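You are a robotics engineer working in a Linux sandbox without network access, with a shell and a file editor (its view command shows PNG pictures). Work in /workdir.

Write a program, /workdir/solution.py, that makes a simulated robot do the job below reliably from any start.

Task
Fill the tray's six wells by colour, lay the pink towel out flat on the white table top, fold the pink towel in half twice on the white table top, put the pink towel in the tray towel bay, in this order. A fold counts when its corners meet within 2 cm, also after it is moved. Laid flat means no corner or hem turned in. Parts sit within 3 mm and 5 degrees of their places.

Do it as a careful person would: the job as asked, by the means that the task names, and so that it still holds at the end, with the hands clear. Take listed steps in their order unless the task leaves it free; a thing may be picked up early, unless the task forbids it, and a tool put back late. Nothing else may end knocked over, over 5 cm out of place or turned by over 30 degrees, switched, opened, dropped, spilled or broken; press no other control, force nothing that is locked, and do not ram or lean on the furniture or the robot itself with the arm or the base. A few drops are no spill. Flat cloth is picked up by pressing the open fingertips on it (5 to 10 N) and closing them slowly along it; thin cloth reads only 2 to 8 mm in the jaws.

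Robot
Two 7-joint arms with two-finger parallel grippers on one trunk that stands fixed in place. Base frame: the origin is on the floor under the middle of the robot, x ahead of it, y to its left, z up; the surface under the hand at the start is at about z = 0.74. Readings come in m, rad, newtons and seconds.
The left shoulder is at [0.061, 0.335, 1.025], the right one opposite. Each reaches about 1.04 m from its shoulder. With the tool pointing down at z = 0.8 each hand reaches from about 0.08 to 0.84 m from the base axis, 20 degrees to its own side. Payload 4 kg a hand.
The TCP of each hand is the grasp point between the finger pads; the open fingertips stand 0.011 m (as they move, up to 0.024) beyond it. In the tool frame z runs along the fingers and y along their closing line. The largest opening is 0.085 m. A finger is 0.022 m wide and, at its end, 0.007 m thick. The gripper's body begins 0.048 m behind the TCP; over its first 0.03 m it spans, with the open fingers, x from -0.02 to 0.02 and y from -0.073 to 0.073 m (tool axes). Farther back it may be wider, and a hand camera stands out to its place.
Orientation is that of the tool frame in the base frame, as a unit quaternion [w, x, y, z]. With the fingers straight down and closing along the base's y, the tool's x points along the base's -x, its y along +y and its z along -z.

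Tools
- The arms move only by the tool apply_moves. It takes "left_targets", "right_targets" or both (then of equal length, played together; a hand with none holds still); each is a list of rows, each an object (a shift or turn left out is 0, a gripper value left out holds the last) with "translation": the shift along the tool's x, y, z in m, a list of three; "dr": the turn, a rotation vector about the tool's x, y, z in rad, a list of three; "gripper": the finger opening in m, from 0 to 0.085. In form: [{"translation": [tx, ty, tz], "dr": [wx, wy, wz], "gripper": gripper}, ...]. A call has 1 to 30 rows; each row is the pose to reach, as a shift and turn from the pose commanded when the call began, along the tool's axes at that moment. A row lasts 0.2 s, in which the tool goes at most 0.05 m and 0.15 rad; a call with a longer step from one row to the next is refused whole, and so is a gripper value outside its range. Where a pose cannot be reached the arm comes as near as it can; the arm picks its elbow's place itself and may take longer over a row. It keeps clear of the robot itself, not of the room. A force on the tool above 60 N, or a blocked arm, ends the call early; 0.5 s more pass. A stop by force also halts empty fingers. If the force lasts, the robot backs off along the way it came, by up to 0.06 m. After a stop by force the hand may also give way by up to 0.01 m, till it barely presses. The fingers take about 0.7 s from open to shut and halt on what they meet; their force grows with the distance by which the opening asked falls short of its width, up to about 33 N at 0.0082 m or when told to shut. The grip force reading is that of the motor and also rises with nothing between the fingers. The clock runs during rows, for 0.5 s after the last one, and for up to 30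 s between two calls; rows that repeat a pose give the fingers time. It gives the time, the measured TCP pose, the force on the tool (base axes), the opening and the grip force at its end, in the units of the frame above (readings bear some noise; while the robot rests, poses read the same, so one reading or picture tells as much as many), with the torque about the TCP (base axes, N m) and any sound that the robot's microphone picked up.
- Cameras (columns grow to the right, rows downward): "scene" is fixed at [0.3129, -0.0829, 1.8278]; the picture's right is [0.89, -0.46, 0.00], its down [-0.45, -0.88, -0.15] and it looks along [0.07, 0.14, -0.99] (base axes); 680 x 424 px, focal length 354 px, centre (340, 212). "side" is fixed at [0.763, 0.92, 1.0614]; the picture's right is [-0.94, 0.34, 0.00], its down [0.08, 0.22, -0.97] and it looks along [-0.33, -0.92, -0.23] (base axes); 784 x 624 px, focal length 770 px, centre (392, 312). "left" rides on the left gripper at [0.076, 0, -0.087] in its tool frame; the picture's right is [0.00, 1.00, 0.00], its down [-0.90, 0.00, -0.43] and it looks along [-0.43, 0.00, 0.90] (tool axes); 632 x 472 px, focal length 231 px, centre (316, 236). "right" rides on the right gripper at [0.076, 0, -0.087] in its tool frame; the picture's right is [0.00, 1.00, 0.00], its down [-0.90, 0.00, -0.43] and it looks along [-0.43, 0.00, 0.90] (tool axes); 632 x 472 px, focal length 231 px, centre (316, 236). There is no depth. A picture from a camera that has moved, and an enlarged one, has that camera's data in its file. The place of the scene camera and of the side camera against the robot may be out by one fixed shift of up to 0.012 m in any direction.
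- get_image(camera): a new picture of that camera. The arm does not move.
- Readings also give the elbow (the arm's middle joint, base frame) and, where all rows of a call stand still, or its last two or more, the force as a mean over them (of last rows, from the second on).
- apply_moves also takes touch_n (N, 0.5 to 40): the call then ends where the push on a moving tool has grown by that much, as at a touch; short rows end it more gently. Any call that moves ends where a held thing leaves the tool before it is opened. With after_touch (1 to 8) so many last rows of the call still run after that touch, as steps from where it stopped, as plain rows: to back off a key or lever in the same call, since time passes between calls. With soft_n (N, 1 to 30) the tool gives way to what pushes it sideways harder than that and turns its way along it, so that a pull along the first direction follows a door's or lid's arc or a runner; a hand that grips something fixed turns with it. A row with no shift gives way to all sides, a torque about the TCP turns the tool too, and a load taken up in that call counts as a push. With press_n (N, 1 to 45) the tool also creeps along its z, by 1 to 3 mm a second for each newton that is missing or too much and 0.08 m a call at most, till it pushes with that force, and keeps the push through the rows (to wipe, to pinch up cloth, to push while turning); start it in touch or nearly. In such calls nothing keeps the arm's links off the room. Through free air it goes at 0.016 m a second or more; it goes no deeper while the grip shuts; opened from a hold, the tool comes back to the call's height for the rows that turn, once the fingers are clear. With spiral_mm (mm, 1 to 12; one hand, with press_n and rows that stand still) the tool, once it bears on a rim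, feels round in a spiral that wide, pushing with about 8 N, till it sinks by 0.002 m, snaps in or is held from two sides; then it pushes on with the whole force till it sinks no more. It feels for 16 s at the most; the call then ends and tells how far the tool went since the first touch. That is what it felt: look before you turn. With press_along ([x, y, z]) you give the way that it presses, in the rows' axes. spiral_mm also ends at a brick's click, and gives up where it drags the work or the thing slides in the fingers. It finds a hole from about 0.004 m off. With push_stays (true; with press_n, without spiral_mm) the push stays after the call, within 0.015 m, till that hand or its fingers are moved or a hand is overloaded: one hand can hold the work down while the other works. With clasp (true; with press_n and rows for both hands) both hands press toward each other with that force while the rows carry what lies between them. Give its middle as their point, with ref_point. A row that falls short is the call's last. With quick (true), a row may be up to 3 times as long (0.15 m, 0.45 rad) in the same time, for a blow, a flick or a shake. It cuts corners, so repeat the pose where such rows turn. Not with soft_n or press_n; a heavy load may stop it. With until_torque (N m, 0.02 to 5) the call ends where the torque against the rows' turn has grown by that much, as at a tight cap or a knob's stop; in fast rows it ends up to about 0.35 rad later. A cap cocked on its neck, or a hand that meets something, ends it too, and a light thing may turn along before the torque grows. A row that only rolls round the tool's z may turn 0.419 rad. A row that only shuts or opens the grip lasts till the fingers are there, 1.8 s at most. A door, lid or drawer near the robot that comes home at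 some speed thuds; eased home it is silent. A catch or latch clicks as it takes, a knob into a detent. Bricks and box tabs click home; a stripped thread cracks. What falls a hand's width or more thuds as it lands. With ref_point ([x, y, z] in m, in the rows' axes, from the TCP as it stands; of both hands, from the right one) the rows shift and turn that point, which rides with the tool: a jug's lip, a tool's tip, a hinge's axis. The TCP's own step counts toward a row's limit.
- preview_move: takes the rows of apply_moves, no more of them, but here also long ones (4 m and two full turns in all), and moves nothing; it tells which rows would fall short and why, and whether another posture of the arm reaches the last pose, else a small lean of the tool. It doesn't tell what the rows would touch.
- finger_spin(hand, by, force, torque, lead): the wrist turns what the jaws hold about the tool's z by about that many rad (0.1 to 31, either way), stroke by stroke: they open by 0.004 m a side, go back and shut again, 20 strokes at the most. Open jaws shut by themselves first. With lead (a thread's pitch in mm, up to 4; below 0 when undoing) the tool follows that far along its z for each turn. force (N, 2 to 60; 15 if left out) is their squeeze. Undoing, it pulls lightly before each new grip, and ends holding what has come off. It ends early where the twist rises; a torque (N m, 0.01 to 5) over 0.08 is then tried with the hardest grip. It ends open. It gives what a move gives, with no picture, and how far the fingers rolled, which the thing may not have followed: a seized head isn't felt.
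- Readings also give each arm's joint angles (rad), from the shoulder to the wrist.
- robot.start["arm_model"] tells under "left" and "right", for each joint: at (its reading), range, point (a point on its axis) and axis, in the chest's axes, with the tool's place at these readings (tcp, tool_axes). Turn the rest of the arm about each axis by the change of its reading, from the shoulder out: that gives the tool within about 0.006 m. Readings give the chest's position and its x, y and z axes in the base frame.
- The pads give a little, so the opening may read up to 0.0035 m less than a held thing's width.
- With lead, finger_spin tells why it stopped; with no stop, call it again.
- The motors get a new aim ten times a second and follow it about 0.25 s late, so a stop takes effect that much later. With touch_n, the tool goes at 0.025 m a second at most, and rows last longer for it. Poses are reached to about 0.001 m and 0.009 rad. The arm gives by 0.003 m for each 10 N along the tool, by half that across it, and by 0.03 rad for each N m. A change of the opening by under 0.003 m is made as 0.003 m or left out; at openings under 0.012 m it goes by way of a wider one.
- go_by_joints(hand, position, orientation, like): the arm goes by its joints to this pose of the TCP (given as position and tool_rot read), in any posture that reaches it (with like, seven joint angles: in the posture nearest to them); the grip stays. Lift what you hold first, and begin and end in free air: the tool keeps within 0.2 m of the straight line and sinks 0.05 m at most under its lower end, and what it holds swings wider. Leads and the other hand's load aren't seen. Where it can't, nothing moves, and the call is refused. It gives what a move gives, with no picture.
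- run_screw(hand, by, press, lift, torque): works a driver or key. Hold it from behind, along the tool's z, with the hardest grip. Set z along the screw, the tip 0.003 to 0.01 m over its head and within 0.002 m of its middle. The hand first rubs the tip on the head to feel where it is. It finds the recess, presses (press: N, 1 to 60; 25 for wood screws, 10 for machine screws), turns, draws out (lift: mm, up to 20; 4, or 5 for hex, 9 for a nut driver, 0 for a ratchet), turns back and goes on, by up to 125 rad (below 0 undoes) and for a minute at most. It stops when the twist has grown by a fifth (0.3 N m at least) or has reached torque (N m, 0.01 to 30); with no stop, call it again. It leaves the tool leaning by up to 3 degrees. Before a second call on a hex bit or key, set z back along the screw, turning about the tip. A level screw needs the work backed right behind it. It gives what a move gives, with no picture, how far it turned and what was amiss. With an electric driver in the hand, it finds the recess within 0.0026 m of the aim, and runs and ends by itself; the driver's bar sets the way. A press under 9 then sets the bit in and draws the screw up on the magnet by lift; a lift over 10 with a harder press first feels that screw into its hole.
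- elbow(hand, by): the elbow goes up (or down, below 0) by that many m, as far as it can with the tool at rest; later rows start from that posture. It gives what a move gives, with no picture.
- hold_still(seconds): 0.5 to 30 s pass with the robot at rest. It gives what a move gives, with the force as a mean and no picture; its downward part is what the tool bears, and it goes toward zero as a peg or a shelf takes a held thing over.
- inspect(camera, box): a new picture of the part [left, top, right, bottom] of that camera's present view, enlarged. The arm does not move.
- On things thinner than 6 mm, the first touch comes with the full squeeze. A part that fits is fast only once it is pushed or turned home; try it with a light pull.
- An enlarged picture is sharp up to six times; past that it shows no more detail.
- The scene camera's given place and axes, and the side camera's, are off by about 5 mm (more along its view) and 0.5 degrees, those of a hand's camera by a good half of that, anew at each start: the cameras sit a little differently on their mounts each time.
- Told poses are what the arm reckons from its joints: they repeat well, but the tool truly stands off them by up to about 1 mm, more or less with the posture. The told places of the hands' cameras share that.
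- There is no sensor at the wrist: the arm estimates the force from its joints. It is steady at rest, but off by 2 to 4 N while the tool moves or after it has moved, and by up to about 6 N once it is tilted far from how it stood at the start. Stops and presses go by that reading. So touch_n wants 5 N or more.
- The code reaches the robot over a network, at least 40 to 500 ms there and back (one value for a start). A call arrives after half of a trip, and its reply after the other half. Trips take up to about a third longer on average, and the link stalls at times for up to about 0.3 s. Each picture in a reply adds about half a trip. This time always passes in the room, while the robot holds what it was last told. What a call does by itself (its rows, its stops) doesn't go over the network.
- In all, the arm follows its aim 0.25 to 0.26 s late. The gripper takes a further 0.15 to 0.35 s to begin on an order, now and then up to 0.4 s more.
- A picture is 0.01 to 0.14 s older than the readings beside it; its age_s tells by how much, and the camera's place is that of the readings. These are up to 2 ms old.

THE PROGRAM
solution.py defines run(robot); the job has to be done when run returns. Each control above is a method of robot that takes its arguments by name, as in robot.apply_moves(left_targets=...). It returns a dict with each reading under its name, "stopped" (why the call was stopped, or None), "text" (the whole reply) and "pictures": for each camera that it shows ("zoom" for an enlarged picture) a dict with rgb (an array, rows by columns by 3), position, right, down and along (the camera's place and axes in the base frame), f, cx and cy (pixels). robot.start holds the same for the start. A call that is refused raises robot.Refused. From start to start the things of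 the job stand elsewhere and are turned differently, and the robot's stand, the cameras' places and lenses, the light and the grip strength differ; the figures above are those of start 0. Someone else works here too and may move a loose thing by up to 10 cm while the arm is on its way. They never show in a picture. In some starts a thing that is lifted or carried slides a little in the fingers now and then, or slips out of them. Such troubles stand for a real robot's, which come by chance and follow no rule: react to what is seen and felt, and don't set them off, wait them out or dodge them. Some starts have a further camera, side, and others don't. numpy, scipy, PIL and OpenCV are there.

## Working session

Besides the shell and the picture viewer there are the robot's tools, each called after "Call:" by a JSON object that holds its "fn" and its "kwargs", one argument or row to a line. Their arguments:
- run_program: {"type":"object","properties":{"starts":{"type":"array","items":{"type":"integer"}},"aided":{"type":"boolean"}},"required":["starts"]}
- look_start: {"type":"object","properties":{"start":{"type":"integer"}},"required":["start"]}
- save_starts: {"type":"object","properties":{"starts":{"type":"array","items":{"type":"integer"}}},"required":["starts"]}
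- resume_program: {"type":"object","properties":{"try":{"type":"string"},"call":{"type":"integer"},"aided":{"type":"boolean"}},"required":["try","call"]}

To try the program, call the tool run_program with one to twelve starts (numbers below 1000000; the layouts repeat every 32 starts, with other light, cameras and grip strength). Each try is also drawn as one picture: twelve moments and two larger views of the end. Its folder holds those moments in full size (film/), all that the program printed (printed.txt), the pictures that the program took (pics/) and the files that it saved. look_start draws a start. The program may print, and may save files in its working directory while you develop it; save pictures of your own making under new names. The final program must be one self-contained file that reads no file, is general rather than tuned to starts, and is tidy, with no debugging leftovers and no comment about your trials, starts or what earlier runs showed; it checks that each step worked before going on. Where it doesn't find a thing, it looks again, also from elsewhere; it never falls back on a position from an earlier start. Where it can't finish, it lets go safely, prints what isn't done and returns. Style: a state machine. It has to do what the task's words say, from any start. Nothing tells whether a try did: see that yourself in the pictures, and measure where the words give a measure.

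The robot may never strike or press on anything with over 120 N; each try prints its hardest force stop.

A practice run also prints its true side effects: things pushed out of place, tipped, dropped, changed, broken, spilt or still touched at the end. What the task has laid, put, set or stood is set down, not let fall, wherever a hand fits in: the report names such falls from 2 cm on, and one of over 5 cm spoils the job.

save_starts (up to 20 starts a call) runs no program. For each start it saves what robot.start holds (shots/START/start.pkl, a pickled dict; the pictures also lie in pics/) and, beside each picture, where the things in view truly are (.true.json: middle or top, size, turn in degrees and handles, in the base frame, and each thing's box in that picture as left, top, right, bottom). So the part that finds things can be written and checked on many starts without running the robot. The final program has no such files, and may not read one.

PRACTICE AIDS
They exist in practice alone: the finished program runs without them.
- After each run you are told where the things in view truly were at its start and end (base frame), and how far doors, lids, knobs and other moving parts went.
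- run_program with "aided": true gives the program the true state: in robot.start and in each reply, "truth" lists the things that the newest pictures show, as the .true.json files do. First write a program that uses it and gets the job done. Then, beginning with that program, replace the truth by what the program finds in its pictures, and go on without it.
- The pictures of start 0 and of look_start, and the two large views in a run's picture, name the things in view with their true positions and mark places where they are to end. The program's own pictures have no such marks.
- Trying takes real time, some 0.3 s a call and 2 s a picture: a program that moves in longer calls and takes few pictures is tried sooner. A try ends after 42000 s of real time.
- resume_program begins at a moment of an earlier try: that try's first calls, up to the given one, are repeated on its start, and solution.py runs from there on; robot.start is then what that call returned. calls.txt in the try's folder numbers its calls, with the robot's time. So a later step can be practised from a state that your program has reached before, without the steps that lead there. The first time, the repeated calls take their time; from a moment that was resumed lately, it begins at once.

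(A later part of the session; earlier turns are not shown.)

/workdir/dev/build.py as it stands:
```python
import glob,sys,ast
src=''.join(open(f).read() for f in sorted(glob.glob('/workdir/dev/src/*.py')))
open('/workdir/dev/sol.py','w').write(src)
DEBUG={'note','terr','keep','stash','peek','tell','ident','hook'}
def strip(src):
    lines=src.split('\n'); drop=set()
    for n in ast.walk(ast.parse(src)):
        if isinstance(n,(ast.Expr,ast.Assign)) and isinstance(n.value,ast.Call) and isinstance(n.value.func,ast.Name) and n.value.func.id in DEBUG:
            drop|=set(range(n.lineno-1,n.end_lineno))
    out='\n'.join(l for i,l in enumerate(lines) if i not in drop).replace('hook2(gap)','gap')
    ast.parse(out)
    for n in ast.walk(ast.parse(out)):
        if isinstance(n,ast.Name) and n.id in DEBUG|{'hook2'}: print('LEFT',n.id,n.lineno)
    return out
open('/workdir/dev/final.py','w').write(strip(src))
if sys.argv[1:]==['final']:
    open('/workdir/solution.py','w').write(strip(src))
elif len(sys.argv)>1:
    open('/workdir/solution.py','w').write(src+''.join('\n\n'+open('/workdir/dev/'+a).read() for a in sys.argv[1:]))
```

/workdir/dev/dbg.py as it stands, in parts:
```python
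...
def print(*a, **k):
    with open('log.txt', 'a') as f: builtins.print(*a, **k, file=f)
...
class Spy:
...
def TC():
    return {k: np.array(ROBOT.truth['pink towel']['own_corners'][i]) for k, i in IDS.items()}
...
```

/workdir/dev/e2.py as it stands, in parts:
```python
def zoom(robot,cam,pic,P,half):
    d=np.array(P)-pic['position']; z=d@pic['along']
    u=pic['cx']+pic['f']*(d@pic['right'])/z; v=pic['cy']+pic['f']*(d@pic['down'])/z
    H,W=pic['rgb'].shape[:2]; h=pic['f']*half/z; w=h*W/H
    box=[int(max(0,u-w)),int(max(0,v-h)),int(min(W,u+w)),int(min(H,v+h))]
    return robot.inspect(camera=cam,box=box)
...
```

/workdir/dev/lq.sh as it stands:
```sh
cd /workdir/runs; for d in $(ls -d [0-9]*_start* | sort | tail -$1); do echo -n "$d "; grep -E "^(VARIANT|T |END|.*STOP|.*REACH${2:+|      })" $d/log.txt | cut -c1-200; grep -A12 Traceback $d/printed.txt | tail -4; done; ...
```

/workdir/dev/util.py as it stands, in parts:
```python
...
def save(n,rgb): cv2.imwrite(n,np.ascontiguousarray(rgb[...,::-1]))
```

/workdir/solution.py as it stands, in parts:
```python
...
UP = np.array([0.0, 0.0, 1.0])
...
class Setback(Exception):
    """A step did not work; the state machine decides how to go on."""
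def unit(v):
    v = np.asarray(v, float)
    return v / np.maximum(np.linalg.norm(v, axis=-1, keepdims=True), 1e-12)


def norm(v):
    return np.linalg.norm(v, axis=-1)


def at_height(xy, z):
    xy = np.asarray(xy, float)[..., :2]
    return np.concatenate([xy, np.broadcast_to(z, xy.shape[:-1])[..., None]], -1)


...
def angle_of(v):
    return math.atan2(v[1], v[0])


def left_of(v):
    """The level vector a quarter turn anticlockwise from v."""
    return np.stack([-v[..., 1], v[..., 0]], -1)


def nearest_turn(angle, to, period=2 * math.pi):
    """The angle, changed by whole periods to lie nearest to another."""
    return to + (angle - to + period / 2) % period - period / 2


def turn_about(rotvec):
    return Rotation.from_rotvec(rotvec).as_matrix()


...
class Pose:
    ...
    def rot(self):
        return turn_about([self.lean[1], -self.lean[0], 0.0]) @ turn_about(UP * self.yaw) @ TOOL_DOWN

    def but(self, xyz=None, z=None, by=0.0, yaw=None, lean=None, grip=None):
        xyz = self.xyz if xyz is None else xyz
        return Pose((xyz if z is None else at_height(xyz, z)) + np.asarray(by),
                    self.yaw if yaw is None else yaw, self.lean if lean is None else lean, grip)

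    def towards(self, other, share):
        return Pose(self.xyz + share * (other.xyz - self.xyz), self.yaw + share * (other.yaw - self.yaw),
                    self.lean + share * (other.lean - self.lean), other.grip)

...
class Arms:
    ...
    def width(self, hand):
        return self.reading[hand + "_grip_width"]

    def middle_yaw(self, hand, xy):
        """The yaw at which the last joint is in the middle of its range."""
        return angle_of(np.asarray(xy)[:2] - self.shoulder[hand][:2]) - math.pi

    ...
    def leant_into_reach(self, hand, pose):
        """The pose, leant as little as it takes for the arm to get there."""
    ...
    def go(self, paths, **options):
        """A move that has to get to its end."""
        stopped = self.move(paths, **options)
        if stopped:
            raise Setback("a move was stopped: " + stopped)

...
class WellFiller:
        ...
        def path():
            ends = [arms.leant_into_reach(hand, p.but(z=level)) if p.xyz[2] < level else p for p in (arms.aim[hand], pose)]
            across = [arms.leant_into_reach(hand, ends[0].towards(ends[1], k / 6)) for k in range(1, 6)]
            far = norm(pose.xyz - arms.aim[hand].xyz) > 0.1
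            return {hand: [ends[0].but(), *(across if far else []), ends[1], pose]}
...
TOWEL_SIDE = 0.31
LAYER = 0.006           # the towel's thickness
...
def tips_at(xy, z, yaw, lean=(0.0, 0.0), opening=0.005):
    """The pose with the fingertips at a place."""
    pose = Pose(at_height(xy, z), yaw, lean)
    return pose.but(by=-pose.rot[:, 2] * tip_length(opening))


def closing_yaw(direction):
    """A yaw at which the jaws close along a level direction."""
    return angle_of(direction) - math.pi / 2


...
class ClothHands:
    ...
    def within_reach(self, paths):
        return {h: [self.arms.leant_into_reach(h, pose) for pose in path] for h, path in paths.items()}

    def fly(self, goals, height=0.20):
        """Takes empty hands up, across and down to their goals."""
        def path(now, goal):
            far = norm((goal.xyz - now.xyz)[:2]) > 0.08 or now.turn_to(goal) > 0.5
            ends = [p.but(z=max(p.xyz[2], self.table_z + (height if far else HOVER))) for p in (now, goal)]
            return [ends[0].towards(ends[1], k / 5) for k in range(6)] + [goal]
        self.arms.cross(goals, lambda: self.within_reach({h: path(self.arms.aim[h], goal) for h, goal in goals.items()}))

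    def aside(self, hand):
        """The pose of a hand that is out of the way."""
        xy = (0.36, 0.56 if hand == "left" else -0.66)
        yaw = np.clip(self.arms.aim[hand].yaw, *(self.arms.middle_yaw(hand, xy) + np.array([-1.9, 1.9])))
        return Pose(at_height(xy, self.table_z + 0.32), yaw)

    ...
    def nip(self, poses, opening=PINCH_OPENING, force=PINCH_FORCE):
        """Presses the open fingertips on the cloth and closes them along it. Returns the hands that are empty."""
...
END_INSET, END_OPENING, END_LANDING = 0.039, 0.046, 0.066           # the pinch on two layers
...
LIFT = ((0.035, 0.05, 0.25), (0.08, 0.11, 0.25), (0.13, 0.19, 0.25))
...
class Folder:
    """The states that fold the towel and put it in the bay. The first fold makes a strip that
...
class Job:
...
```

View /tmp/s.png

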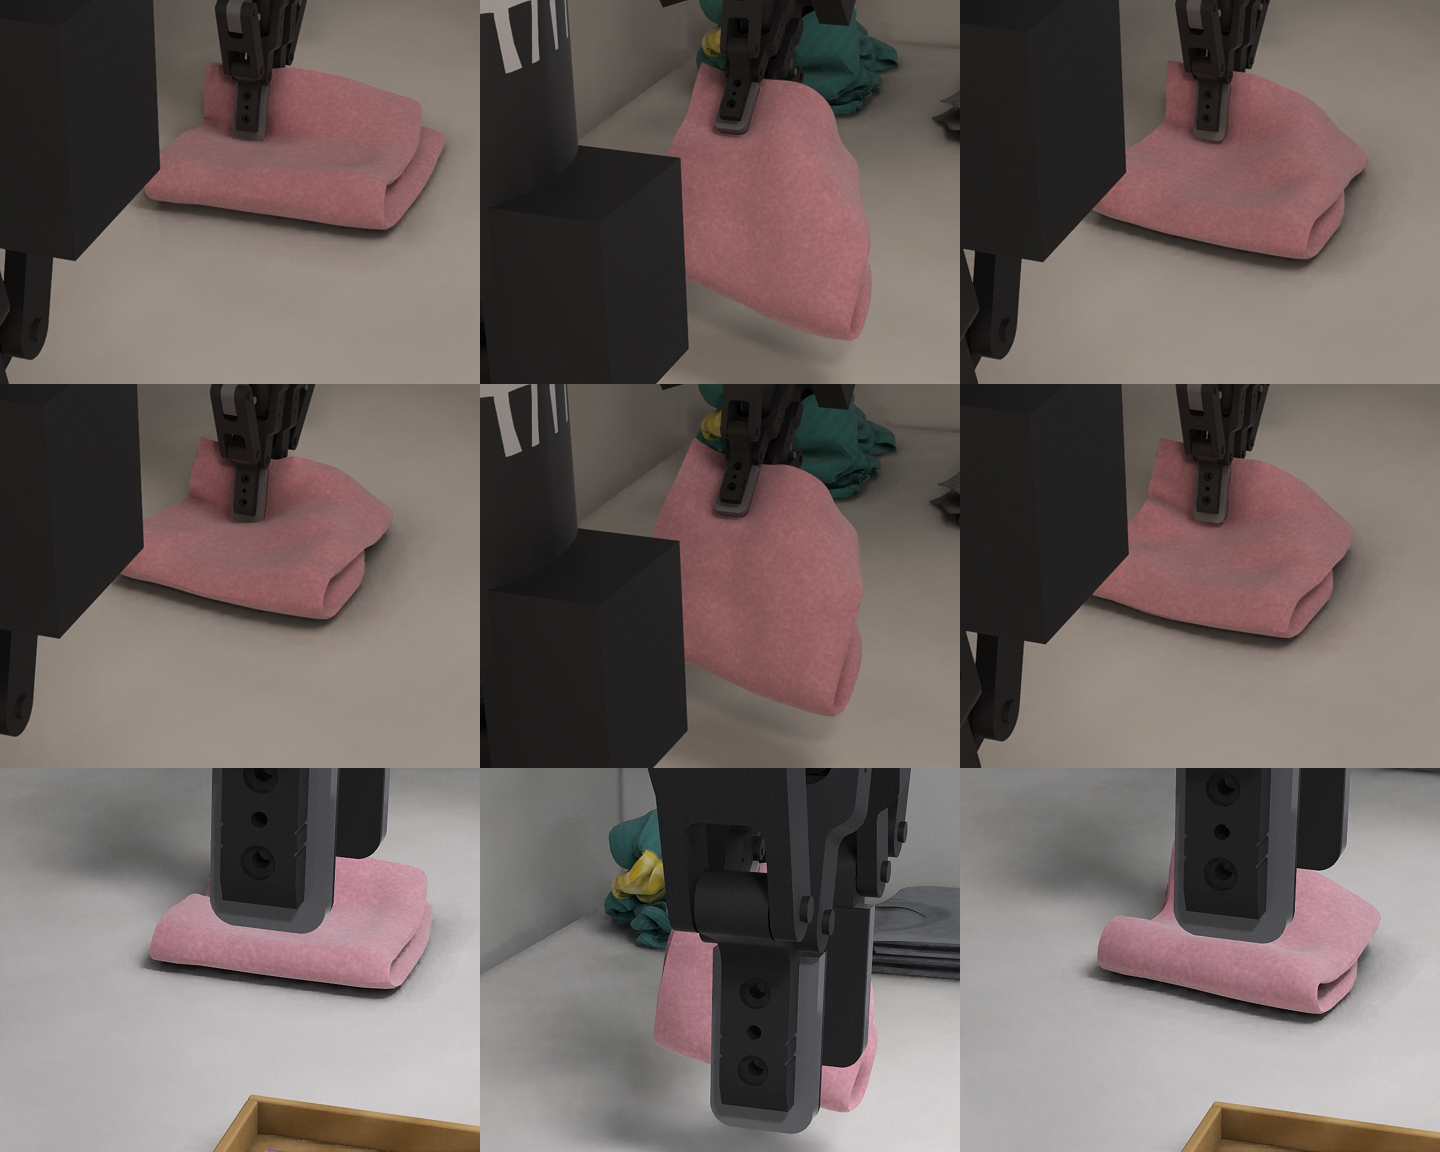

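Call:
{"fn": "resume_program", "kwargs": {
  "try": "097_start85",
  "call": 431,
  "aided": true
}}

```text
start 85: the program ran to its end; ended at 704 s after 35 calls; force stops 0; side effects: none; picture: runs/100_start85/film.png
truly, at the start (base frame, m): green mask cup middle [0.502, 0.398, 0.763], turned -109.0 degrees; orange scrub pot middle [0.501, 0.253, 0.765], turned -117.0 degrees; blue toner flask middle [0.518, 0.166, 0.783], turned 152.0 degrees; black charcoal tub middle [0.549, -0.117, 0.766], turned 99.0 degrees; red balm stick middle [0.613, -0.103, 0.771], turned -82.0 degrees; purple face roller middle [0.668, 0.011, 0.796], turned 70.0 degrees; pink towel middle [0.713, 0.125, 0.759], its own corners [[0.723, 0.132, 0.743], [0.825, 0.089, 0.745], [0.602, 0.029, 0.743], [0.684, 0.255, 0.743]], 37% lying open; white table top top [0.558, -0.306, 0.74], turned 90.0 degrees; tray towel bay top [0.34, 0.175, 0.745], turned 90.0 degrees; facial tray middle [0.34, 0.219, 0.752], turned -90.0 degrees; roller holder middle [0.598, 0.344, 0.753], turned -90.0 degrees
truly, at the end (base frame, m): green mask cup middle [0.414, 0.323, 0.768], turned -124.0 degrees; orange scrub pot middle [0.353, 0.343, 0.77], turned -86.0 degrees; blue toner flask middle [0.31, 0.301, 0.788], turned 137.0 degrees; black charcoal tub middle [0.256, 0.317, 0.771], turned 69.0 degrees; red balm stick middle [0.292, 0.349, 0.776], turned -15.0 degrees; purple face roller middle [0.362, 0.295, 0.801], turned 165.0 degrees; pink towel middle [0.555, -0.197, 0.754], its own corners [[0.602, -0.264, 0.743], [0.637, -0.275, 0.759], [0.628, -0.281, 0.743], [0.605, -0.281, 0.744]], 27% lying open; white table top top [0.558, -0.306, 0.74], turned 90.0 degrees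; tray towel bay top [0.34, 0.175, 0.745], turned 90.0 degrees; facial tray middle [0.34, 0.219, 0.752], turned -90.0 degrees; roller holder middle [0.598, 0.344, 0.753], turned -90.0 degrees
```

```bash
cd /workdir/dev && sh lq.sh 1 1; cd ../runs; python3 - <<'EOF'
from PIL import Image
import glob
fs=sorted(glob.glob('100_start85/pics/*zoom.png'))[:6]
W,H=480,384
im=Image.new('RGB',(W*3,H*((len(fs)+2)//3)))
for i,f in enumerate(fs): im.paste(Image.open(f).resize((W,H)),(i%3*W,i//3*H))
im.save('/tmp/s.png')
EOF
```

```text
100_start85 VARIANT 85 1 {'angle': 0.7853981633974483, 'side': 0.0, 'lift': [[0.035, 0.05, 0.25], [0.08, 0.11, 0.25], [0.13, 0.18, 0.25], [0.18, 0.25, 0.25]], 'path': [[0.16, 0.25, 0.9], [0.17, 0.195, 0.9], [0.17
      pinched     2   2  14    11  -5  18     3   6  29    -0  10  57
      carried     4   5   1    15  -1   4    13  16  13    21  31  34
      held        3   3  27    12  -5  33     5   8  44     2  14  70
T gap 18 | -0, -8  12,-13   7,  2  =>  gap 25 | -8,-20   6,-24   6, -5  w 9.5 8.7 8.4 turn 6 moved -3,-1 box 163,156 top 35 0.26
      pinched     1   2  10    11  -6  19     2   3  13     0  17  59
      carried     1   2  -2    13  -4   5     3   4   0    24  33  36
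      held        2   2  18    10  -7  29     2   3  25     4  17  71
T gap 25 | -8,-20   6,-24   6, -5  =>  gap 37 |-11,-35   6,-32   6, -9  w 8.7 8.0 7.6 turn -0 moved -0,-2 box 157,158 top 34 0.27
END 1798939371.7478054
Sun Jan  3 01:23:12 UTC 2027
```

```bash
cd /workdir/dev
python3 ed.py <<'EOF'
@@ 70
SIDE_INSET = 0.050
==>
SIDE_INSET, END_DRIFT = 0.050, 0.006
@@ 70
        end = at_height(right + moved - SIDE_INSET * to_far + END_LANDING * to_left, self.table_z + 0.035)
==>
        end = at_height(right + moved - (SIDE_INSET + END_DRIFT) * to_far + END_LANDING * to_left, self.table_z + 0.035)
EOF
cat > e60.py <<'EOF'
TIME_LIMIT = 2050
def hook2(gap): return 0.0 if gap < 0.024 else gap
BASE = dict(W=0.072, gap=0.009, side=0.035, lean=0.24, F=16, lift=LIFT, opening=0.085, shift=[-0.010, 0.006])
def corners2():
    ROBOT.get_image(camera='scene'); return TC()
def frame(f):
    box = np.array(ROBOT.truth['pink towel']['corners'])[:, :2]
    d = unit(np.roll(box, 1, 0) - box); f.to_left = d[(d @ f.to_left).argmax()]; f.to_far = -left_of(f.to_left)
    return box
def offsets(c, f):
    m = c['Bl'][:2]; cs = np.array(list(c.values()))[:, :2]
    return 'gap %2.0f |' % (norm(cs[:, None] - cs).max() * 1000) + ' '.join('%3.0f,%3.0f' % ((c[k][:2] - m) @ -f.to_left * 1000, (c[k][:2] - m) @ f.to_far * 1000) for k in ('Br', 'Tr', 'Tl'))
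def state(f):
    box = frame(f); t = ROBOT.truth['pink towel']
    return dict(c=TC(), box=box, to_left=f.to_left, top=t['top_z'], open=t['lies_open'])
def transfer(f, V, home):
    arms, cloth, hand = JOB.arms, JOB.cloth, 'right'
    rec = dict(before=state(f), V=V, home=home); c = TC(); cs = np.array(list(c.values()))[:, :2]; before = offsets(c, f); a0 = angle_of(f.to_left)
    corner = cs.mean(0); W = V['W']; u = f.to_left
    hem = corner - V['side'] * f.to_far
    middle = hem + (((cs - corner) @ u).min() - V['gap'] + W / 2) * u
    yaw = nearest_turn(closing_yaw(u), arms.middle_yaw(hand, hem), math.pi)
    cloth.nip({hand: arms.leant_into_reach(hand, tips_at(middle, f.table_z + 2 * LAYER, yaw, V['lean'] * u, W))}, W, V['F'])
    ws = [arms.width(hand)]
    turn = nearest_turn(home[1] - a0, 0); u2 = turn_about(UP * turn)[:2, :2] @ u; end = home[0] + V['side'] * left_of(u2)
    L = V['lay']; path = ((0.105, 0.19, L), (0.110, 0.135, L), (0.122, 0.108, L), (0.100, 0.078, L), (0.076, 0.052, L), (0.060, 0.032, 0.7), (0.050, 0.022, 0.3))
    if V['drag']: path = path[:2] + ((0.128, 0.108, L), (0.100, 0.078, L), (0.072, 0.055, L), (0.050, 0.036, 0.7), (0.036, 0.024, 0.3))
    lift = [tips_at(hem + d * u, f.table_z + z, yaw, ln * u) for d, z, ln in V['lift']]
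    lay = [tips_at(end + a * u2, f.table_z + z, yaw + turn, lean * u2) for a, z, lean in path]
    arms.go(cloth.within_reach({hand: lift + [lift[-1].towards(lay[0], k / 4) for k in range(1, 5)]}), speed=0.18, rest=2)
    ws.append(arms.width(hand))
    arms.go(cloth.within_reach({hand: lay[1:]}), speed=0.1); ws.append(arms.width(hand))
    arms.go({hand: arms.aim[hand].but(grip=V['opening'], by=at_height(V['shift'][0] * u2, V['shift'][1]))})
    arms.go(cloth.within_reach({hand: [arms.aim[hand].but(by=-0.04 * arms.aim[hand].rot[:, 2]), arms.aim[hand].but(by=UP * 0.10)]}))
    c = corners2(); rec.update(after=state(f), ws=ws); cs = np.array(list(c.values()))[:, :2]
    with open('transfers.pkl', 'ab') as o: pickle.dump(rec, o)
    print('T', 'F' if V['first'] else ' ', 's%.0f W%.0f L%.2f d%d' % (V['side'] * 1000, W * 1000, L, V['drag']), before, ' => ', offsets(c, f), ' w', *['%.1f' % (w * 1000) for w in ws])
    return norm(cs[:, None] - cs).max()
DONE = [0]
def stow(f):
    rng = np.random.default_rng(int(JOB.arms.reading['time'] * 1000))
    JOB.cloth.fly({'left': JOB.cloth.aside('left')})
    c = corners2(); frame(f); home = np.array(list(c.values()))[:, :2].mean(0), angle_of(f.to_left); first = True
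    while JOB.arms.reading['time'] < TIME_LIMIT and DONE[0] < 22:
        DONE[0] += 1
        V = dict(BASE, first=first, lay=0.9, drag=0)
        if not first: V.update(side=rng.choice([0.022, 0.035, 0.048]), W=rng.choice([0.064, 0.074]), lay=rng.choice([0.8, 1.05]), drag=int(rng.integers(2)))
        first = False
        if transfer(f, V, home) > 0.038:
            f.cloth.towel_at = home[0] + TOWEL_SIDE / 4 * (f.to_left - f.to_far)
            raise Setback('spoiled')
    raise SystemExit
Folder.stow = stow
def run(robot):
    global JOB, ROBOT
    ROBOT = Spy(robot)
    JOB = Job(ROBOT)
    with contextlib.suppress(SystemExit): JOB.run()
EOF
python3 build.py dbg.py e60.py; cd ..; python3 -c "import solution; print('ok')"; python3 dev/undef.py solution.py | grep -v "unused"; cat dev/src/90*.py; grep -n "def left_of" -A3 dev/src/00*.py
```

```text
edited 1
ok
unread attrs set()


# ------------------------------------------------------------------ the state machine

STEPS = ("filling the wells", "laying the towel flat", "folding the towel", "putting the towel in the bay")
PATIENCE = 10           # setbacks in a row in one state
TIME_LIMIT = 9000.0


class Job:
    def __init__(self, robot):
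        self.arms = Arms(robot)
        self.eyes = Eyes(robot, self.arms)
        self.wells = wells = WellFiller(self.arms, self.eyes)
        self.rescuer = rescuer = Rescuer(wells)
        self.cloth = ClothHands(self.arms, self.eyes)
        self.spreader = spreader = Spreader(self.cloth, wells)
        self.folder = folder = Folder(self.cloth, wells)
        # Each state: the step that it serves, what it does, and the state that follows a setback.
        # What it does returns the next state.
        self.states = {
            "prepare": (0, self.prepare, "prepare"),
            "locate tray": (0, wells.locate_tray, "locate tray"),
            "survey": (0, wells.survey, "survey"),
            "choose": (0, wells.choose, "search"),
            "approach": (0, wells.approach, "search"),
            "grasp": (0, wells.grasp, "set down"),
            "carry": (0, wells.carry, "set down"),
            "insert": (0, wells.insert, "set down"),
            "release": (0, wells.release, "search"),
            "check wells": (0, self.check_wells, "search"),
            "straighten": (0, rescuer.straighten, "search"),
            "search": (0, rescuer.search, "search"),
            "pick up": (0, rescuer.pick_up, "set down"),
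            "set down": (0, rescuer.set_down, "set down"),
            "find room": (1, spreader.find_room, "find room"),
            "look at towel": (1, spreader.look, "look at towel"),
            "spread by one": (1, spreader.by_one, "put down"),
            "spread by two": (1, spreader.by_two, "put down"),
            "take out": (1, spreader.take_out, "put down"),
            "put down": (1, spreader.put_down, "look at towel"),
            "set cameras": (2, folder.set_cameras, "look at towel"),
            "first fold": (2, folder.first_fold, "put down"),
            "check first fold": (2, folder.check_first, "look at towel"),
            "compare corners": (2, folder.compare_corners, "look at towel"),
            "match corners": (2, folder.match_corners, "put down"),
            "second fold": (2, folder.second_fold, "put down"),
            "stroke": (2, folder.stroke, "check second fold"),
            "check second fold": (2, folder.check_second, "look at towel"),
            "stow": (3, folder.stow, "put down"),
            "check bay": (3, folder.check_bay, "find room"),
            "check all": (3, self.check_all, "search"),
        }

    def prepare(self):
        """Brings both arms into their easy posture, the right one out of the way."""
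        for hand in HANDS[::-1]:
            self.arms.unwind(hand)
        return "locate tray"

    def check_wells(self):
        """Goes on with the towel where it was left, once every part sits in its well."""
        self.wells.check()
        return "check bay" if self.folder.stowed else "find room"

    def check_all(self):
        """Sees that the parts are still in their wells."""
        self.cloth.fly({"right": self.cloth.aside("right")})
        self.wells.check()
        return "done"

    def withdraw(self):
        """Sets down whatever is still held, and takes the hands out of the way."""
        for action in (self.rescuer.set_down if self.wells.held else self.spreader.put_down,
                       lambda: self.cloth.fly({"right": self.cloth.aside("right")}),
                       lambda: self.cloth.fly({"left": self.cloth.aside("left")})):
            with contextlib.suppress(Setback):
                action()

    def run(self, state="prepare"):
        setbacks = dict.fromkeys(self.states, 0)
        while state != "done":
            step, action, after_setback = self.states[state]
            if setbacks[state] >= PATIENCE or self.arms.reading["time"] > TIME_LIMIT:
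                print("Not done:", ", ".join(STEPS[step:]))
                break
            note('==', state, self.wells.target)
            try:
                following = action()
                setbacks[state] = 0
            except Setback as setback:
                print(f"{state}: {setback}")
                setbacks[state] += 1
                following = after_setback
            state = following
        self.withdraw()


def run(robot):
    Job(robot).run()
51:def left_of(v):
52-    """The level vector a quarter turn anticlockwise from v."""
53-    return np.stack([-v[..., 1], v[..., 0]], -1)
54-
```

Call:
{"fn": "run_program", "kwargs": {
  "starts": [12,13,14,15,16,17,18,19,20,21,22,23],
  "aided": true
}}

```text
start 12: the program ran to its end; ended at 2069 s after 1182 calls; force stops 0; side effects: none; picture: runs/101_start12/film.png
truly, at the start (base frame, m): green mask cup middle [0.504, 0.393, 0.763], turned -90.0 degrees; orange scrub pot middle [0.569, 0.311, 0.765], turned -40.0 degrees; blue toner flask middle [0.569, 0.08, 0.783], turned 176.0 degrees; black charcoal tub middle [0.46, -0.049, 0.766], turned 107.0 degrees; red balm stick middle [0.501, 0.251, 0.771], turned 82.0 degrees; purple face roller middle [0.664, 0.414, 0.796], turned -84.0 degrees; pink towel middle [0.728, 0.181, 0.759], its own corners [[0.739, 0.187, 0.743], [0.842, 0.149, 0.748], [0.622, 0.072, 0.743], [0.695, 0.309, 0.743]], 37% lying open; white table top top [0.558, -0.256, 0.74], turned 90.0 degrees; tray towel bay top [0.34, 0.225, 0.745], turned 90.0 degrees; roller holder middle [0.598, 0.394, 0.753], turned -90.0 degrees; facial tray middle [0.34, 0.269, 0.752], turned -90.0 degrees
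truly, at the end (base frame, m): green mask cup middle [0.414, 0.373, 0.768], turned -103.0 degrees; orange scrub pot middle [0.351, 0.392, 0.77], turned -24.0 degrees; blue toner flask middle [0.31, 0.351, 0.788], turned 176.0 degrees; black charcoal tub middle [0.255, 0.367, 0.771], turned 167.0 degrees; red balm stick middle [0.291, 0.398, 0.776], turned 127.0 degrees; purple face roller middle [0.362, 0.344, 0.801], turned 180.0 degrees; pink towel middle [0.559, -0.094, 0.747], its own corners [[0.638, 0.055, 0.743], [0.645, 0.053, 0.76], [0.61, -0.257, 0.751], [0.627, -0.25, 0.743]], 50% lying open; white table top top [0.558, -0.256, 0.74], turned 90.0 degrees; tray towel bay top [0.34, 0.225, 0.745], turned 90.0 degrees; folded grey t-shirt middle [0.412, -0.79, 0.769], turned -89.0 degrees; folded grey t-shirt middle [0.429, -0.785, 0.749], turned -91.0 degrees; facial tray middle [0.34, 0.269, 0.752], turned -90.0 degrees; roller holder middle [0.598, 0.394, 0.753], turned -90.0 degrees

start 13: the program ran to its end; ended at 2076 s after 1154 calls; force stops 0; side effects: none; picture: runs/101_start13/film.png
truly, at the start (base frame, m): green mask cup middle [0.566, 0.438, 0.763], turned -95.0 degrees; orange scrub pot middle [0.612, 0.349, 0.765], turned 128.0 degrees; blue toner flask middle [0.517, 0.057, 0.783], turned -87.0 degrees; black charcoal tub middle [0.58, 0.269, 0.766], turned 64.0 degrees; red balm stick middle [0.487, 0.005, 0.771], turned -134.0 degrees; purple face roller middle [0.729, 0.458, 0.796], turned -23.0 degrees; pink towel middle [0.798, 0.235, 0.759], its own corners [[0.811, 0.245, 0.743], [0.913, 0.222, 0.753], [0.701, 0.142, 0.743], [0.79, 0.338, 0.757]], 32% lying open; white table top top [0.608,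 -0.206, 0.74], turned 90.0 degrees; tray towel bay top [0.39, 0.275, 0.745], turned 90.0 degrees; facial tray middle [0.39, 0.319, 0.752], turned -90.0 degrees; roller holder middle [0.648, 0.443, 0.753], turned -90.0 degrees
truly, at the end (base frame, m): green mask cup middle [0.464, 0.423, 0.768], turned -95.0 degrees; orange scrub pot middle [0.402, 0.443, 0.77], turned 163.0 degrees; blue toner flask middle [0.36, 0.401, 0.788], turned -86.0 degrees; black charcoal tub middle [0.305, 0.417, 0.771], turned 62.0 degrees; red balm stick middle [0.342, 0.448, 0.776], turned -14.0 degrees; purple face roller middle [0.411, 0.394, 0.802], turned 15.0 degrees; pink towel middle [0.566, -0.05, 0.751], its own corners [[0.652, -0.19, 0.76], [0.662, -0.177, 0.743], [0.582, -0.05, 0.743], [0.652, 0.119, 0.743]], 48% lying open; white table top top [0.608, -0.206, 0.74], turned 90.0 degrees; tray towel bay top [0.39, 0.275, 0.745], turned 90.0 degrees; folded grey t-shirt middle [0.462, -0.74, 0.769], turned -89.0 degrees; folded grey t-shirt middle [0.479, -0.735, 0.749], turned -91.0 degrees; facial tray middle [0.39, 0.319, 0.752], turned -90.0 degrees; roller holder middle [0.648, 0.443, 0.753], turned -90.0 degrees

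start 14: the program ran to its end; ended at 1717 s after 1071 calls; force stops 0; side effects: none; picture: runs/101_start14/film.png
truly, at the start (base frame, m): green mask cup middle [0.501, 0.341, 0.763], turned -113.0 degrees; orange scrub pot middle [0.516, 0.254, 0.765], turned -119.0 degrees; blue toner flask middle [0.421, -0.048, 0.783], turned 82.0 degrees; black charcoal tub middle [0.321, -0.031, 0.766], turned 110.0 degrees; red balm stick middle [0.535, 0.073, 0.771], turned -42.0 degrees; purple face roller middle [0.688, 0.444, 0.796], turned 19.0 degrees; pink towel middle [0.746, 0.203, 0.758], its own corners [[0.758, 0.215, 0.743], [0.856, 0.173, 0.746], [0.652, 0.129, 0.743], [0.703, 0.324, 0.743]], 35% lying open; white table top top [0.558, -0.256, 0.74], turned 90.0 degrees; tray towel bay top [0.34, 0.225, 0.745], turned 90.0 degrees; facial tray middle [0.34, 0.269, 0.752], turned -90.0 degrees; roller holder middle [0.598, 0.393, 0.753], turned -90.0 degrees
truly, at the end (base frame, m): green mask cup middle [0.413, 0.374, 0.768], turned -113.0 degrees; orange scrub pot middle [0.35, 0.392, 0.77], turned -82.0 degrees; blue toner flask middle [0.309, 0.349, 0.788], turned 97.0 degrees; black charcoal tub middle [0.255, 0.365, 0.771], turned 169.0 degrees; red balm stick middle [0.291, 0.398, 0.776], turned 18.0 degrees; purple face roller middle [0.36, 0.344, 0.801], turned 0.0 degrees; pink towel middle [0.558, -0.161, 0.756], its own corners [[0.63, -0.231, 0.747], [0.617, -0.246, 0.745], [0.621, -0.244, 0.752], [0.62, -0.226, 0.743]], 25% lying open; white table top top [0.558, -0.256, 0.74], turned 90.0 degrees; tray towel bay top [0.34, 0.224, 0.745], turned 90.0 degrees; facial tray middle [0.339, 0.268, 0.752], turned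 -90.0 degrees; roller holder middle [0.598, 0.393, 0.753], turned -90.0 degrees

start 15: the program ran to its end; ended at 1724 s after 1057 calls; force stops 0; side effects: none; picture: runs/101_start15/film.png
truly, at the start (base frame, m): green mask cup middle [0.567, 0.241, 0.763], turned -77.0 degrees; orange scrub pot middle [0.466, 0.024, 0.765], turned -156.0 degrees; blue toner flask middle [0.713, 0.334, 0.783], turned -113.0 degrees; black charcoal tub middle [0.61, -0.098, 0.766], turned -174.0 degrees; red balm stick middle [0.589, -0.003, 0.771], turned 71.0 degrees; purple face roller middle [0.537, 0.398, 0.796], turned -180.0 degrees; pink towel middle [0.785, 0.145, 0.758], its own corners [[0.8, 0.152, 0.743], [0.883, 0.082, 0.748], [0.652, 0.069, 0.743], [0.79, 0.276, 0.744]], 37% lying open; white table top top [0.608, -0.306, 0.74], turned 90.0 degrees; tray towel bay top [0.39, 0.175, 0.745], turned 90.0 degrees; facial tray middle [0.39, 0.219, 0.752], turned -90.0 degrees; roller holder middle [0.648, 0.344, 0.753], turned -90.0 degrees
truly, at the end (base frame, m): green mask cup middle [0.465, 0.324, 0.768], turned -62.0 degrees; orange scrub pot middle [0.402, 0.343, 0.77], turned -96.0 degrees; blue toner flask middle [0.361, 0.301, 0.788], turned -143.0 degrees; black charcoal tub middle [0.305, 0.318, 0.771], turned -39.0 degrees; red balm stick middle [0.343, 0.35, 0.776], turned 146.0 degrees; purple face roller middle [0.412, 0.295, 0.801], turned -180.0 degrees; pink towel middle [0.547, -0.193, 0.756], its own corners [[0.62, -0.26, 0.743], [0.607, -0.277, 0.75], [0.611, -0.275, 0.758], [0.599, -0.265, 0.743]], 23% lying open; white table top top [0.608, -0.306, 0.74], turned 90.0 degrees; tray towel bay top [0.39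, 0.175, 0.745], turned 90.0 degrees; facial tray middle [0.39, 0.219, 0.752], turned -90.0 degrees

start 16: the program ran to its end; ended at 2078 s after 1408 calls; force stops 0; side effects: none; picture: runs/101_start16/film.png
truly, at the start (base frame, m): green mask cup middle [0.559, 0.335, 0.763], turned 115.0 degrees; orange scrub pot middle [0.565, 0.212, 0.765], turned 90.0 degrees; blue toner flask middle [0.7, -0.043, 0.783], turned 0.0 degrees; black charcoal tub middle [0.637, -0.018, 0.766], turned -179.0 degrees; red balm stick middle [0.515, -0.053, 0.771], turned 52.0 degrees; purple face roller middle [0.697, 0.376, 0.796], turned 14.0 degrees; pink towel middle [0.763, 0.166, 0.758], its own corners [[0.773, 0.176, 0.743], [0.874, 0.125, 0.748], [0.655, 0.101, 0.743], [0.749, 0.292, 0.743]], 38% lying open; white table top top [0.608, -0.306, 0.74], turned 90.0 degrees; tray towel bay top [0.39, 0.175, 0.745], turned 90.0 degrees; facial tray middle [0.39, 0.219, 0.752], turned -90.0 degrees; roller holder middle [0.648, 0.343, 0.753], turned -90.0 degrees
truly, at the end (base frame, m): green mask cup middle [0.465, 0.323, 0.768], turned 116.0 degrees; orange scrub pot middle [0.403, 0.342, 0.77], turned 116.0 degrees; blue toner flask middle [0.36, 0.301, 0.788], turned -14.0 degrees; black charcoal tub middle [0.305, 0.316, 0.771], turned -108.0 degrees; red balm stick middle [0.342, 0.349, 0.776], turned 112.0 degrees; purple face roller middle [0.411, 0.295, 0.801], turned 0.0 degrees; pink towel middle [0.395, -0.112, 0.757], its own corners [[0.48, -0.043, 0.743], [0.49, -0.074, 0.747], [0.493, -0.084, 0.759], [0.474, -0.079, 0.763]], 26% lying open; white table top top [0.608, -0.306, 0.74], turned 90.0 degrees; tray towel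 bay top [0.39, 0.175, 0.745], turned 90.0 degrees; folded grey t-shirt middle [0.462, -0.84, 0.769], turned -89.0 degrees; folded grey t-shirt middle [0.479, -0.835, 0.749], turned -91.0 degrees; facial tray middle [0.39, 0.219, 0.752], turned -90.0 degrees

start 17: the program ran to its end; ended at 2065 s after 1361 calls; force stops 0; side effects: facial cup on the floor; picture: runs/101_start17/film.png
truly, at the start (base frame, m): green mask cup middle [0.503, 0.418, 0.763], turned -94.0 degrees; orange scrub pot middle [0.483, 0.278, 0.765], turned 87.0 degrees; blue toner flask middle [0.545, -0.03, 0.783], turned -178.0 degrees; black charcoal tub middle [0.533, 0.17, 0.766], turned -114.0 degrees; red balm stick middle [0.543, 0.268, 0.771], turned -74.0 degrees; purple face roller middle [0.712, 0.409, 0.796], turned 163.0 degrees; pink towel middle [0.74, 0.197, 0.759], its own corners [[0.755, 0.204, 0.743], [0.859, 0.183, 0.75], [0.655, 0.112, 0.743], [0.723, 0.304, 0.751]], 36% lying open; white table top top [0.558, -0.256, 0.74], turned 90.0 degrees; tray towel bay top [0.34, 0.225, 0.745], turned 90.0 degrees; roller holder middle [0.598, 0.393, 0.753], turned -90.0 degrees; facial tray middle [0.34, 0.269, 0.752], turned -90.0 degrees
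truly, at the end (base frame, m): orange scrub pot middle [0.352, 0.392, 0.77], turned 102.0 degrees; blue toner flask middle [0.311, 0.351, 0.788], turned -178.0 degrees; black charcoal tub middle [0.255, 0.367, 0.771], turned -54.0 degrees; red balm stick middle [0.292, 0.399, 0.776], turned -27.0 degrees; purple face roller middle [0.362, 0.344, 0.801], turned 180.0 degrees; pink towel middle [0.524, -0.086, 0.746], its own corners [[0.6, -0.24, 0.743], [0.597, 0.074, 0.746], [0.604, 0.062, 0.753], [0.598, -0.247, 0.751]], 51% lying open; white table top top [0.558, -0.256, 0.74], turned 90.0 degrees; tray towel bay top [0.34, 0.225, 0.745], turned 90.0 degrees; folded grey t-shirt middle [0.412, -0.79, 0.769], turned -89.0 degrees; folded grey t-shirt middle [0.429, -0.785, 0.749], turned -91.0 degrees; facial tray middle [0.34, 0.269, 0.752], turned -90.0 degrees; roller holder middle [0.598, 0.393, 0.753], turned -90.0 degrees

start 18: the program ran to its end; ended at 1896 s after 1260 calls; force stops 0; side effects: none; picture: runs/101_start18/film.png
truly, at the start (base frame, m): green mask cup middle [0.57, 0.319, 0.763], turned -73.0 degrees; orange scrub pot middle [0.599, 0.221, 0.765], turned -73.0 degrees; blue toner flask middle [0.617, 0.027, 0.783], turned -94.0 degrees; black charcoal tub middle [0.512, 0.017, 0.766], turned 38.0 degrees; red balm stick middle [0.565, 0.097, 0.771], turned 84.0 degrees; purple face roller middle [0.81, 0.39, 0.796], turned 39.0 degrees; pink towel middle [0.79, 0.198, 0.759], its own corners [[0.803, 0.211, 0.743], [0.9, 0.153, 0.748], [0.688, 0.125, 0.743], [0.773, 0.325, 0.744]], 36% lying open; white table top top [0.608, -0.256, 0.74], turned 90.0 degrees; tray towel bay top [0.39, 0.225, 0.745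], turned 90.0 degrees; roller holder middle [0.648, 0.393, 0.753], turned -90.0 degrees; facial tray middle [0.39, 0.269, 0.752], turned -90.0 degrees
truly, at the end (base frame, m): green mask cup middle [0.465, 0.373, 0.768], turned -73.0 degrees; orange scrub pot middle [0.403, 0.393, 0.77], turned -43.0 degrees; blue toner flask middle [0.361, 0.35, 0.788], turned -93.0 degrees; black charcoal tub middle [0.306, 0.366, 0.771], turned 68.0 degrees; red balm stick middle [0.343, 0.398, 0.776], turned 144.0 degrees; purple face roller middle [0.411, 0.344, 0.801], turned 0.0 degrees; pink towel middle [0.564, -0.156, 0.756], its own corners [[0.61, -0.238, 0.771], [0.603, -0.247, 0.748], [0.622, -0.236, 0.752], [0.627, -0.234, 0.748]], 25% lying open; white table top top [0.608, -0.256, 0.74], turned 90.0 degrees; tray towel bay top [0.39, 0.224, 0.745], turned 90.0 degrees; facial tray middle [0.39, 0.268, 0.752], turned -90.0 degrees

start 19: the program ran to its end; ended at 2065 s after 1212 calls; force stops 0; side effects: none; picture: runs/101_start19/film.png
truly, at the start (base frame, m): green mask cup middle [0.569, 0.403, 0.763], turned -114.0 degrees; orange scrub pot middle [0.61, 0.303, 0.765], turned -62.0 degrees; blue toner flask middle [0.549, 0.084, 0.783], turned 95.0 degrees; black charcoal tub middle [0.522, 0.014, 0.766], turned 124.0 degrees; red balm stick middle [0.462, 0.086, 0.771], turned 179.0 degrees; purple face roller middle [0.769, 0.411, 0.796], turned 156.0 degrees; pink towel middle [0.76, 0.219, 0.759], its own corners [[0.77, 0.226, 0.743], [0.873, 0.188, 0.748], [0.656, 0.117, 0.743], [0.722, 0.35, 0.743]], 37% lying open; white table top top [0.608, -0.256, 0.74], turned 90.0 degrees; tray towel bay top [0.39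, 0.225, 0.745], turned 90.0 degrees; facial tray middle [0.39, 0.269, 0.752], turned -90.0 degrees; roller holder middle [0.648, 0.393, 0.753], turned -90.0 degrees
truly, at the end (base frame, m): green mask cup middle [0.461, 0.374, 0.768], turned -125.0 degrees; orange scrub pot middle [0.399, 0.392, 0.77], turned -48.0 degrees; blue toner flask middle [0.358, 0.349, 0.788], turned 135.0 degrees; black charcoal tub middle [0.302, 0.365, 0.771], turned -173.0 degrees; red balm stick middle [0.339, 0.397, 0.776], turned -42.0 degrees; purple face roller middle [0.41, 0.344, 0.801], turned 180.0 degrees; pink towel middle [0.496, -0.076, 0.743], its own corners [[0.657, 0.072, 0.743], [0.648, -0.236, 0.749], [0.337, -0.229, 0.743], [0.349, 0.087, 0.751]], 100% lying open; white table top top [0.608, -0.256, 0.74], turned 90.0 degrees; tray towel bay top [0.389, 0.224, 0.745], turned 90.0 degrees; folded grey t-shirt middle [0.462, -0.79, 0.769], turned -89.0 degrees; folded grey t-shirt middle [0.479, -0.785, 0.749], turned -91.0 degrees; facial tray middle [0.388, 0.268, 0.752], turned -90.0 degrees

start 20: the program ran to its end; ended at 2065 s after 1521 calls; force stops 0; side effects: none; picture: runs/101_start20/film.png
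truly, at the start (base frame, m): green mask cup middle [0.565, 0.381, 0.763], turned -90.0 degrees; orange scrub pot middle [0.634, 0.318, 0.765], turned -91.0 degrees; blue toner flask middle [0.562, 0.131, 0.783], turned 2.0 degrees; black charcoal tub middle [0.587, 0.082, 0.766], turned -96.0 degrees; red balm stick middle [0.381, 0.009, 0.771], turned 51.0 degrees; purple face roller middle [0.805, 0.364, 0.796], turned 163.0 degrees; pink towel middle [0.781, 0.204, 0.759], its own corners [[0.79, 0.216, 0.743], [0.891, 0.164, 0.747], [0.676, 0.138, 0.743], [0.759, 0.333, 0.743]], 37% lying open; white table top top [0.608, -0.256, 0.74], turned 90.0 degrees; tray towel bay top [0.39, 0.225, 0.745], turned 90.0 degrees; facial tray middle [0.39, 0.269, 0.752], turned -90.0 degrees; roller holder middle [0.648, 0.393, 0.753], turned -90.0 degrees
truly, at the end (base frame, m): green mask cup middle [0.465, 0.373, 0.768], turned -90.0 degrees; orange scrub pot middle [0.403, 0.392, 0.77], turned -76.0 degrees; blue toner flask middle [0.36, 0.35, 0.788], turned -13.0 degrees; black charcoal tub middle [0.305, 0.367, 0.771], turned -36.0 degrees; red balm stick middle [0.343, 0.399, 0.776], turned 171.0 degrees; purple face roller middle [0.412, 0.344, 0.801], turned 180.0 degrees; pink towel middle [0.502, -0.076, 0.752], its own corners [[0.701, -0.039, 0.745], [0.518, -0.069, 0.742], [0.327, -0.195, 0.759], [0.509, -0.106, 0.743]], 42% lying open; white table top top [0.608, -0.256, 0.74], turned 90.0 degrees; tray towel bay top [0.39, 0.225, 0.745], turned 90.0 degrees; folded grey t-shirt middle [0.462, -0.79, 0.769], turned -89.0 degrees; folded grey t-shirt middle [0.479, -0.785, 0.749], turned -91.0 degrees; facial tray middle [0.39, 0.269, 0.752], turned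 -90.0 degrees

start 21: the program ran to its end; ended at 2066 s after 1221 calls; force stops 0; side effects: none; picture: runs/101_start21/film.png
truly, at the start (base frame, m): green mask cup middle [0.502, 0.398, 0.763], turned -109.0 degrees; orange scrub pot middle [0.501, 0.253, 0.765], turned -117.0 degrees; blue toner flask middle [0.518, 0.166, 0.783], turned 152.0 degrees; black charcoal tub middle [0.549, -0.117, 0.766], turned 99.0 degrees; red balm stick middle [0.613, -0.103, 0.771], turned -82.0 degrees; purple face roller middle [0.668, 0.011, 0.796], turned 70.0 degrees; pink towel middle [0.713, 0.125, 0.759], its own corners [[0.723, 0.132, 0.743], [0.825, 0.089, 0.745], [0.602, 0.029, 0.743], [0.684, 0.255, 0.743]], 37% lying open; white table top top [0.558, -0.306, 0.74], turned 90.0 degrees; tray towel bay top [0.34, 0.175, 0.745], turned 90.0 degrees; roller holder middle [0.598, 0.344, 0.753], turned -90.0 degrees; facial tray middle [0.34, 0.219, 0.752], turned -90.0 degrees
truly, at the end (base frame, m): green mask cup middle [0.415, 0.324, 0.768], turned -124.0 degrees; orange scrub pot middle [0.352, 0.343, 0.77], turned -86.0 degrees; blue toner flask middle [0.31, 0.301, 0.788], turned 90.0 degrees; black charcoal tub middle [0.255, 0.318, 0.771], turned 68.0 degrees; red balm stick middle [0.292, 0.349, 0.776], turned 69.0 degrees; purple face roller middle [0.362, 0.295, 0.801], turned -180.0 degrees; pink towel middle [0.512, -0.133, 0.747], its own corners [[0.589, -0.291, 0.751], [0.588, 0.022, 0.747], [0.576, 0.027, 0.743], [0.578, -0.288, 0.744]], 52% lying open; white table top top [0.558, -0.306, 0.74], turned 90.0 degrees; tray towel bay top [0.34, 0.175, 0.745], turned 90.0 degrees; folded grey t-shirt middle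 [0.412, -0.84, 0.769], turned -89.0 degrees; folded grey t-shirt middle [0.429, -0.835, 0.749], turned -91.0 degrees; facial tray middle [0.34, 0.219, 0.752], turned -90.0 degrees; roller holder middle [0.598, 0.344, 0.753], turned -90.0 degrees

start 22: the program ran to its end; ended at 2078 s after 1296 calls; force stops 0; side effects: none; picture: runs/101_start22/film.png
truly, at the start (base frame, m): green mask cup middle [0.501, 0.262, 0.763], turned -99.0 degrees; orange scrub pot middle [0.547, 0.19, 0.765], turned -2.0 degrees; blue toner flask middle [0.604, 0.245, 0.783], turned -102.0 degrees; black charcoal tub middle [0.367, -0.149, 0.766], turned -146.0 degrees; red balm stick middle [0.656, 0.015, 0.771], turned 93.0 degrees; purple face roller middle [0.597, 0.319, 0.8], turned -93.0 degrees; pink towel middle [0.735, 0.117, 0.758], its own corners [[0.75, 0.122, 0.743], [0.85, 0.086, 0.747], [0.636, 0.041, 0.743], [0.704, 0.244, 0.743]], 37% lying open; white table top top [0.558, -0.356, 0.74], turned 90.0 degrees; tray towel bay top [0.34, 0.125, 0.745], turned 90.0 degrees; roller holder middle [0.597, 0.318, 0.753], turned -93.0 degrees; facial tray middle [0.34, 0.169, 0.752], turned -90.0 degrees
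truly, at the end (base frame, m): green mask cup middle [0.415, 0.273, 0.768], turned -98.0 degrees; orange scrub pot middle [0.353, 0.292, 0.77], turned 27.0 degrees; blue toner flask middle [0.31, 0.251, 0.788], turned -87.0 degrees; black charcoal tub middle [0.256, 0.267, 0.771], turned -100.0 degrees; red balm stick middle [0.292, 0.299, 0.776], turned -162.0 degrees; purple face roller middle [0.362, 0.245, 0.801], turned 165.0 degrees; pink towel middle [0.511, -0.193, 0.752], its own corners [[0.325, -0.299, 0.746], [0.492, -0.109, 0.743], [0.659, -0.034, 0.751], [0.498, -0.246, 0.743]], 49% lying open; white table top top [0.558, -0.356, 0.74], turned 90.0 degrees; tray towel bay top [0.34, 0.124, 0.745], turned 90.0 degrees; folded grey t-shirt middle [0.412, -0.89, 0.769], turned -89.0 degrees; folded grey t-shirt middle [0.429, -0.885, 0.749], turned -91.0 degrees

start 23: the program ran to its end; ended at 2070 s after 1166 calls; force stops 0; side effects: none; picture: runs/101_start23/film.png
truly, at the start (base frame, m): green mask cup middle [0.561, 0.341, 0.763], turned -151.0 degrees; orange scrub pot middle [0.584, 0.161, 0.765], turned -79.0 degrees; blue toner flask middle [0.504, 0.022, 0.783], turned -41.0 degrees; black charcoal tub middle [0.519, -0.051, 0.766], turned -156.0 degrees; red balm stick middle [0.556, 0.273, 0.771], turned -169.0 degrees; purple face roller middle [0.78, 0.37, 0.796], turned -158.0 degrees; pink towel middle [0.796, 0.207, 0.758], its own corners [[0.803, 0.219, 0.743], [0.907, 0.18, 0.746], [0.694, 0.099, 0.743], [0.752, 0.336, 0.743]], 35% lying open; white table top top [0.608, -0.256, 0.74], turned 90.0 degrees; tray towel bay top [0.39, 0.225, 0.745], turned 90.0 degrees; facial tray middle [0.39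, 0.269, 0.752], turned -90.0 degrees; roller holder middle [0.648, 0.394, 0.753], turned -90.0 degrees
truly, at the end (base frame, m): green mask cup middle [0.464, 0.374, 0.768], turned 165.0 degrees; orange scrub pot middle [0.402, 0.393, 0.77], turned -49.0 degrees; blue toner flask middle [0.361, 0.35, 0.788], turned -41.0 degrees; black charcoal tub middle [0.305, 0.367, 0.771], turned -111.0 degrees; red balm stick middle [0.341, 0.399, 0.776], turned -154.0 degrees; purple face roller middle [0.412, 0.344, 0.801], turned 180.0 degrees; pink towel middle [0.571, -0.135, 0.759], its own corners [[0.616, -0.214, 0.75], [0.605, -0.215, 0.761], [0.61, -0.206, 0.769], [0.624, -0.233, 0.743]], 24% lying open; white table top top [0.608, -0.256, 0.74], turned 90.0 degrees; tray towel bay top [0.39, 0.225, 0.745], turned 90.0 degrees; facial tray middle [0.39, 0.269, 0.752], turned -90.0 degrees
```

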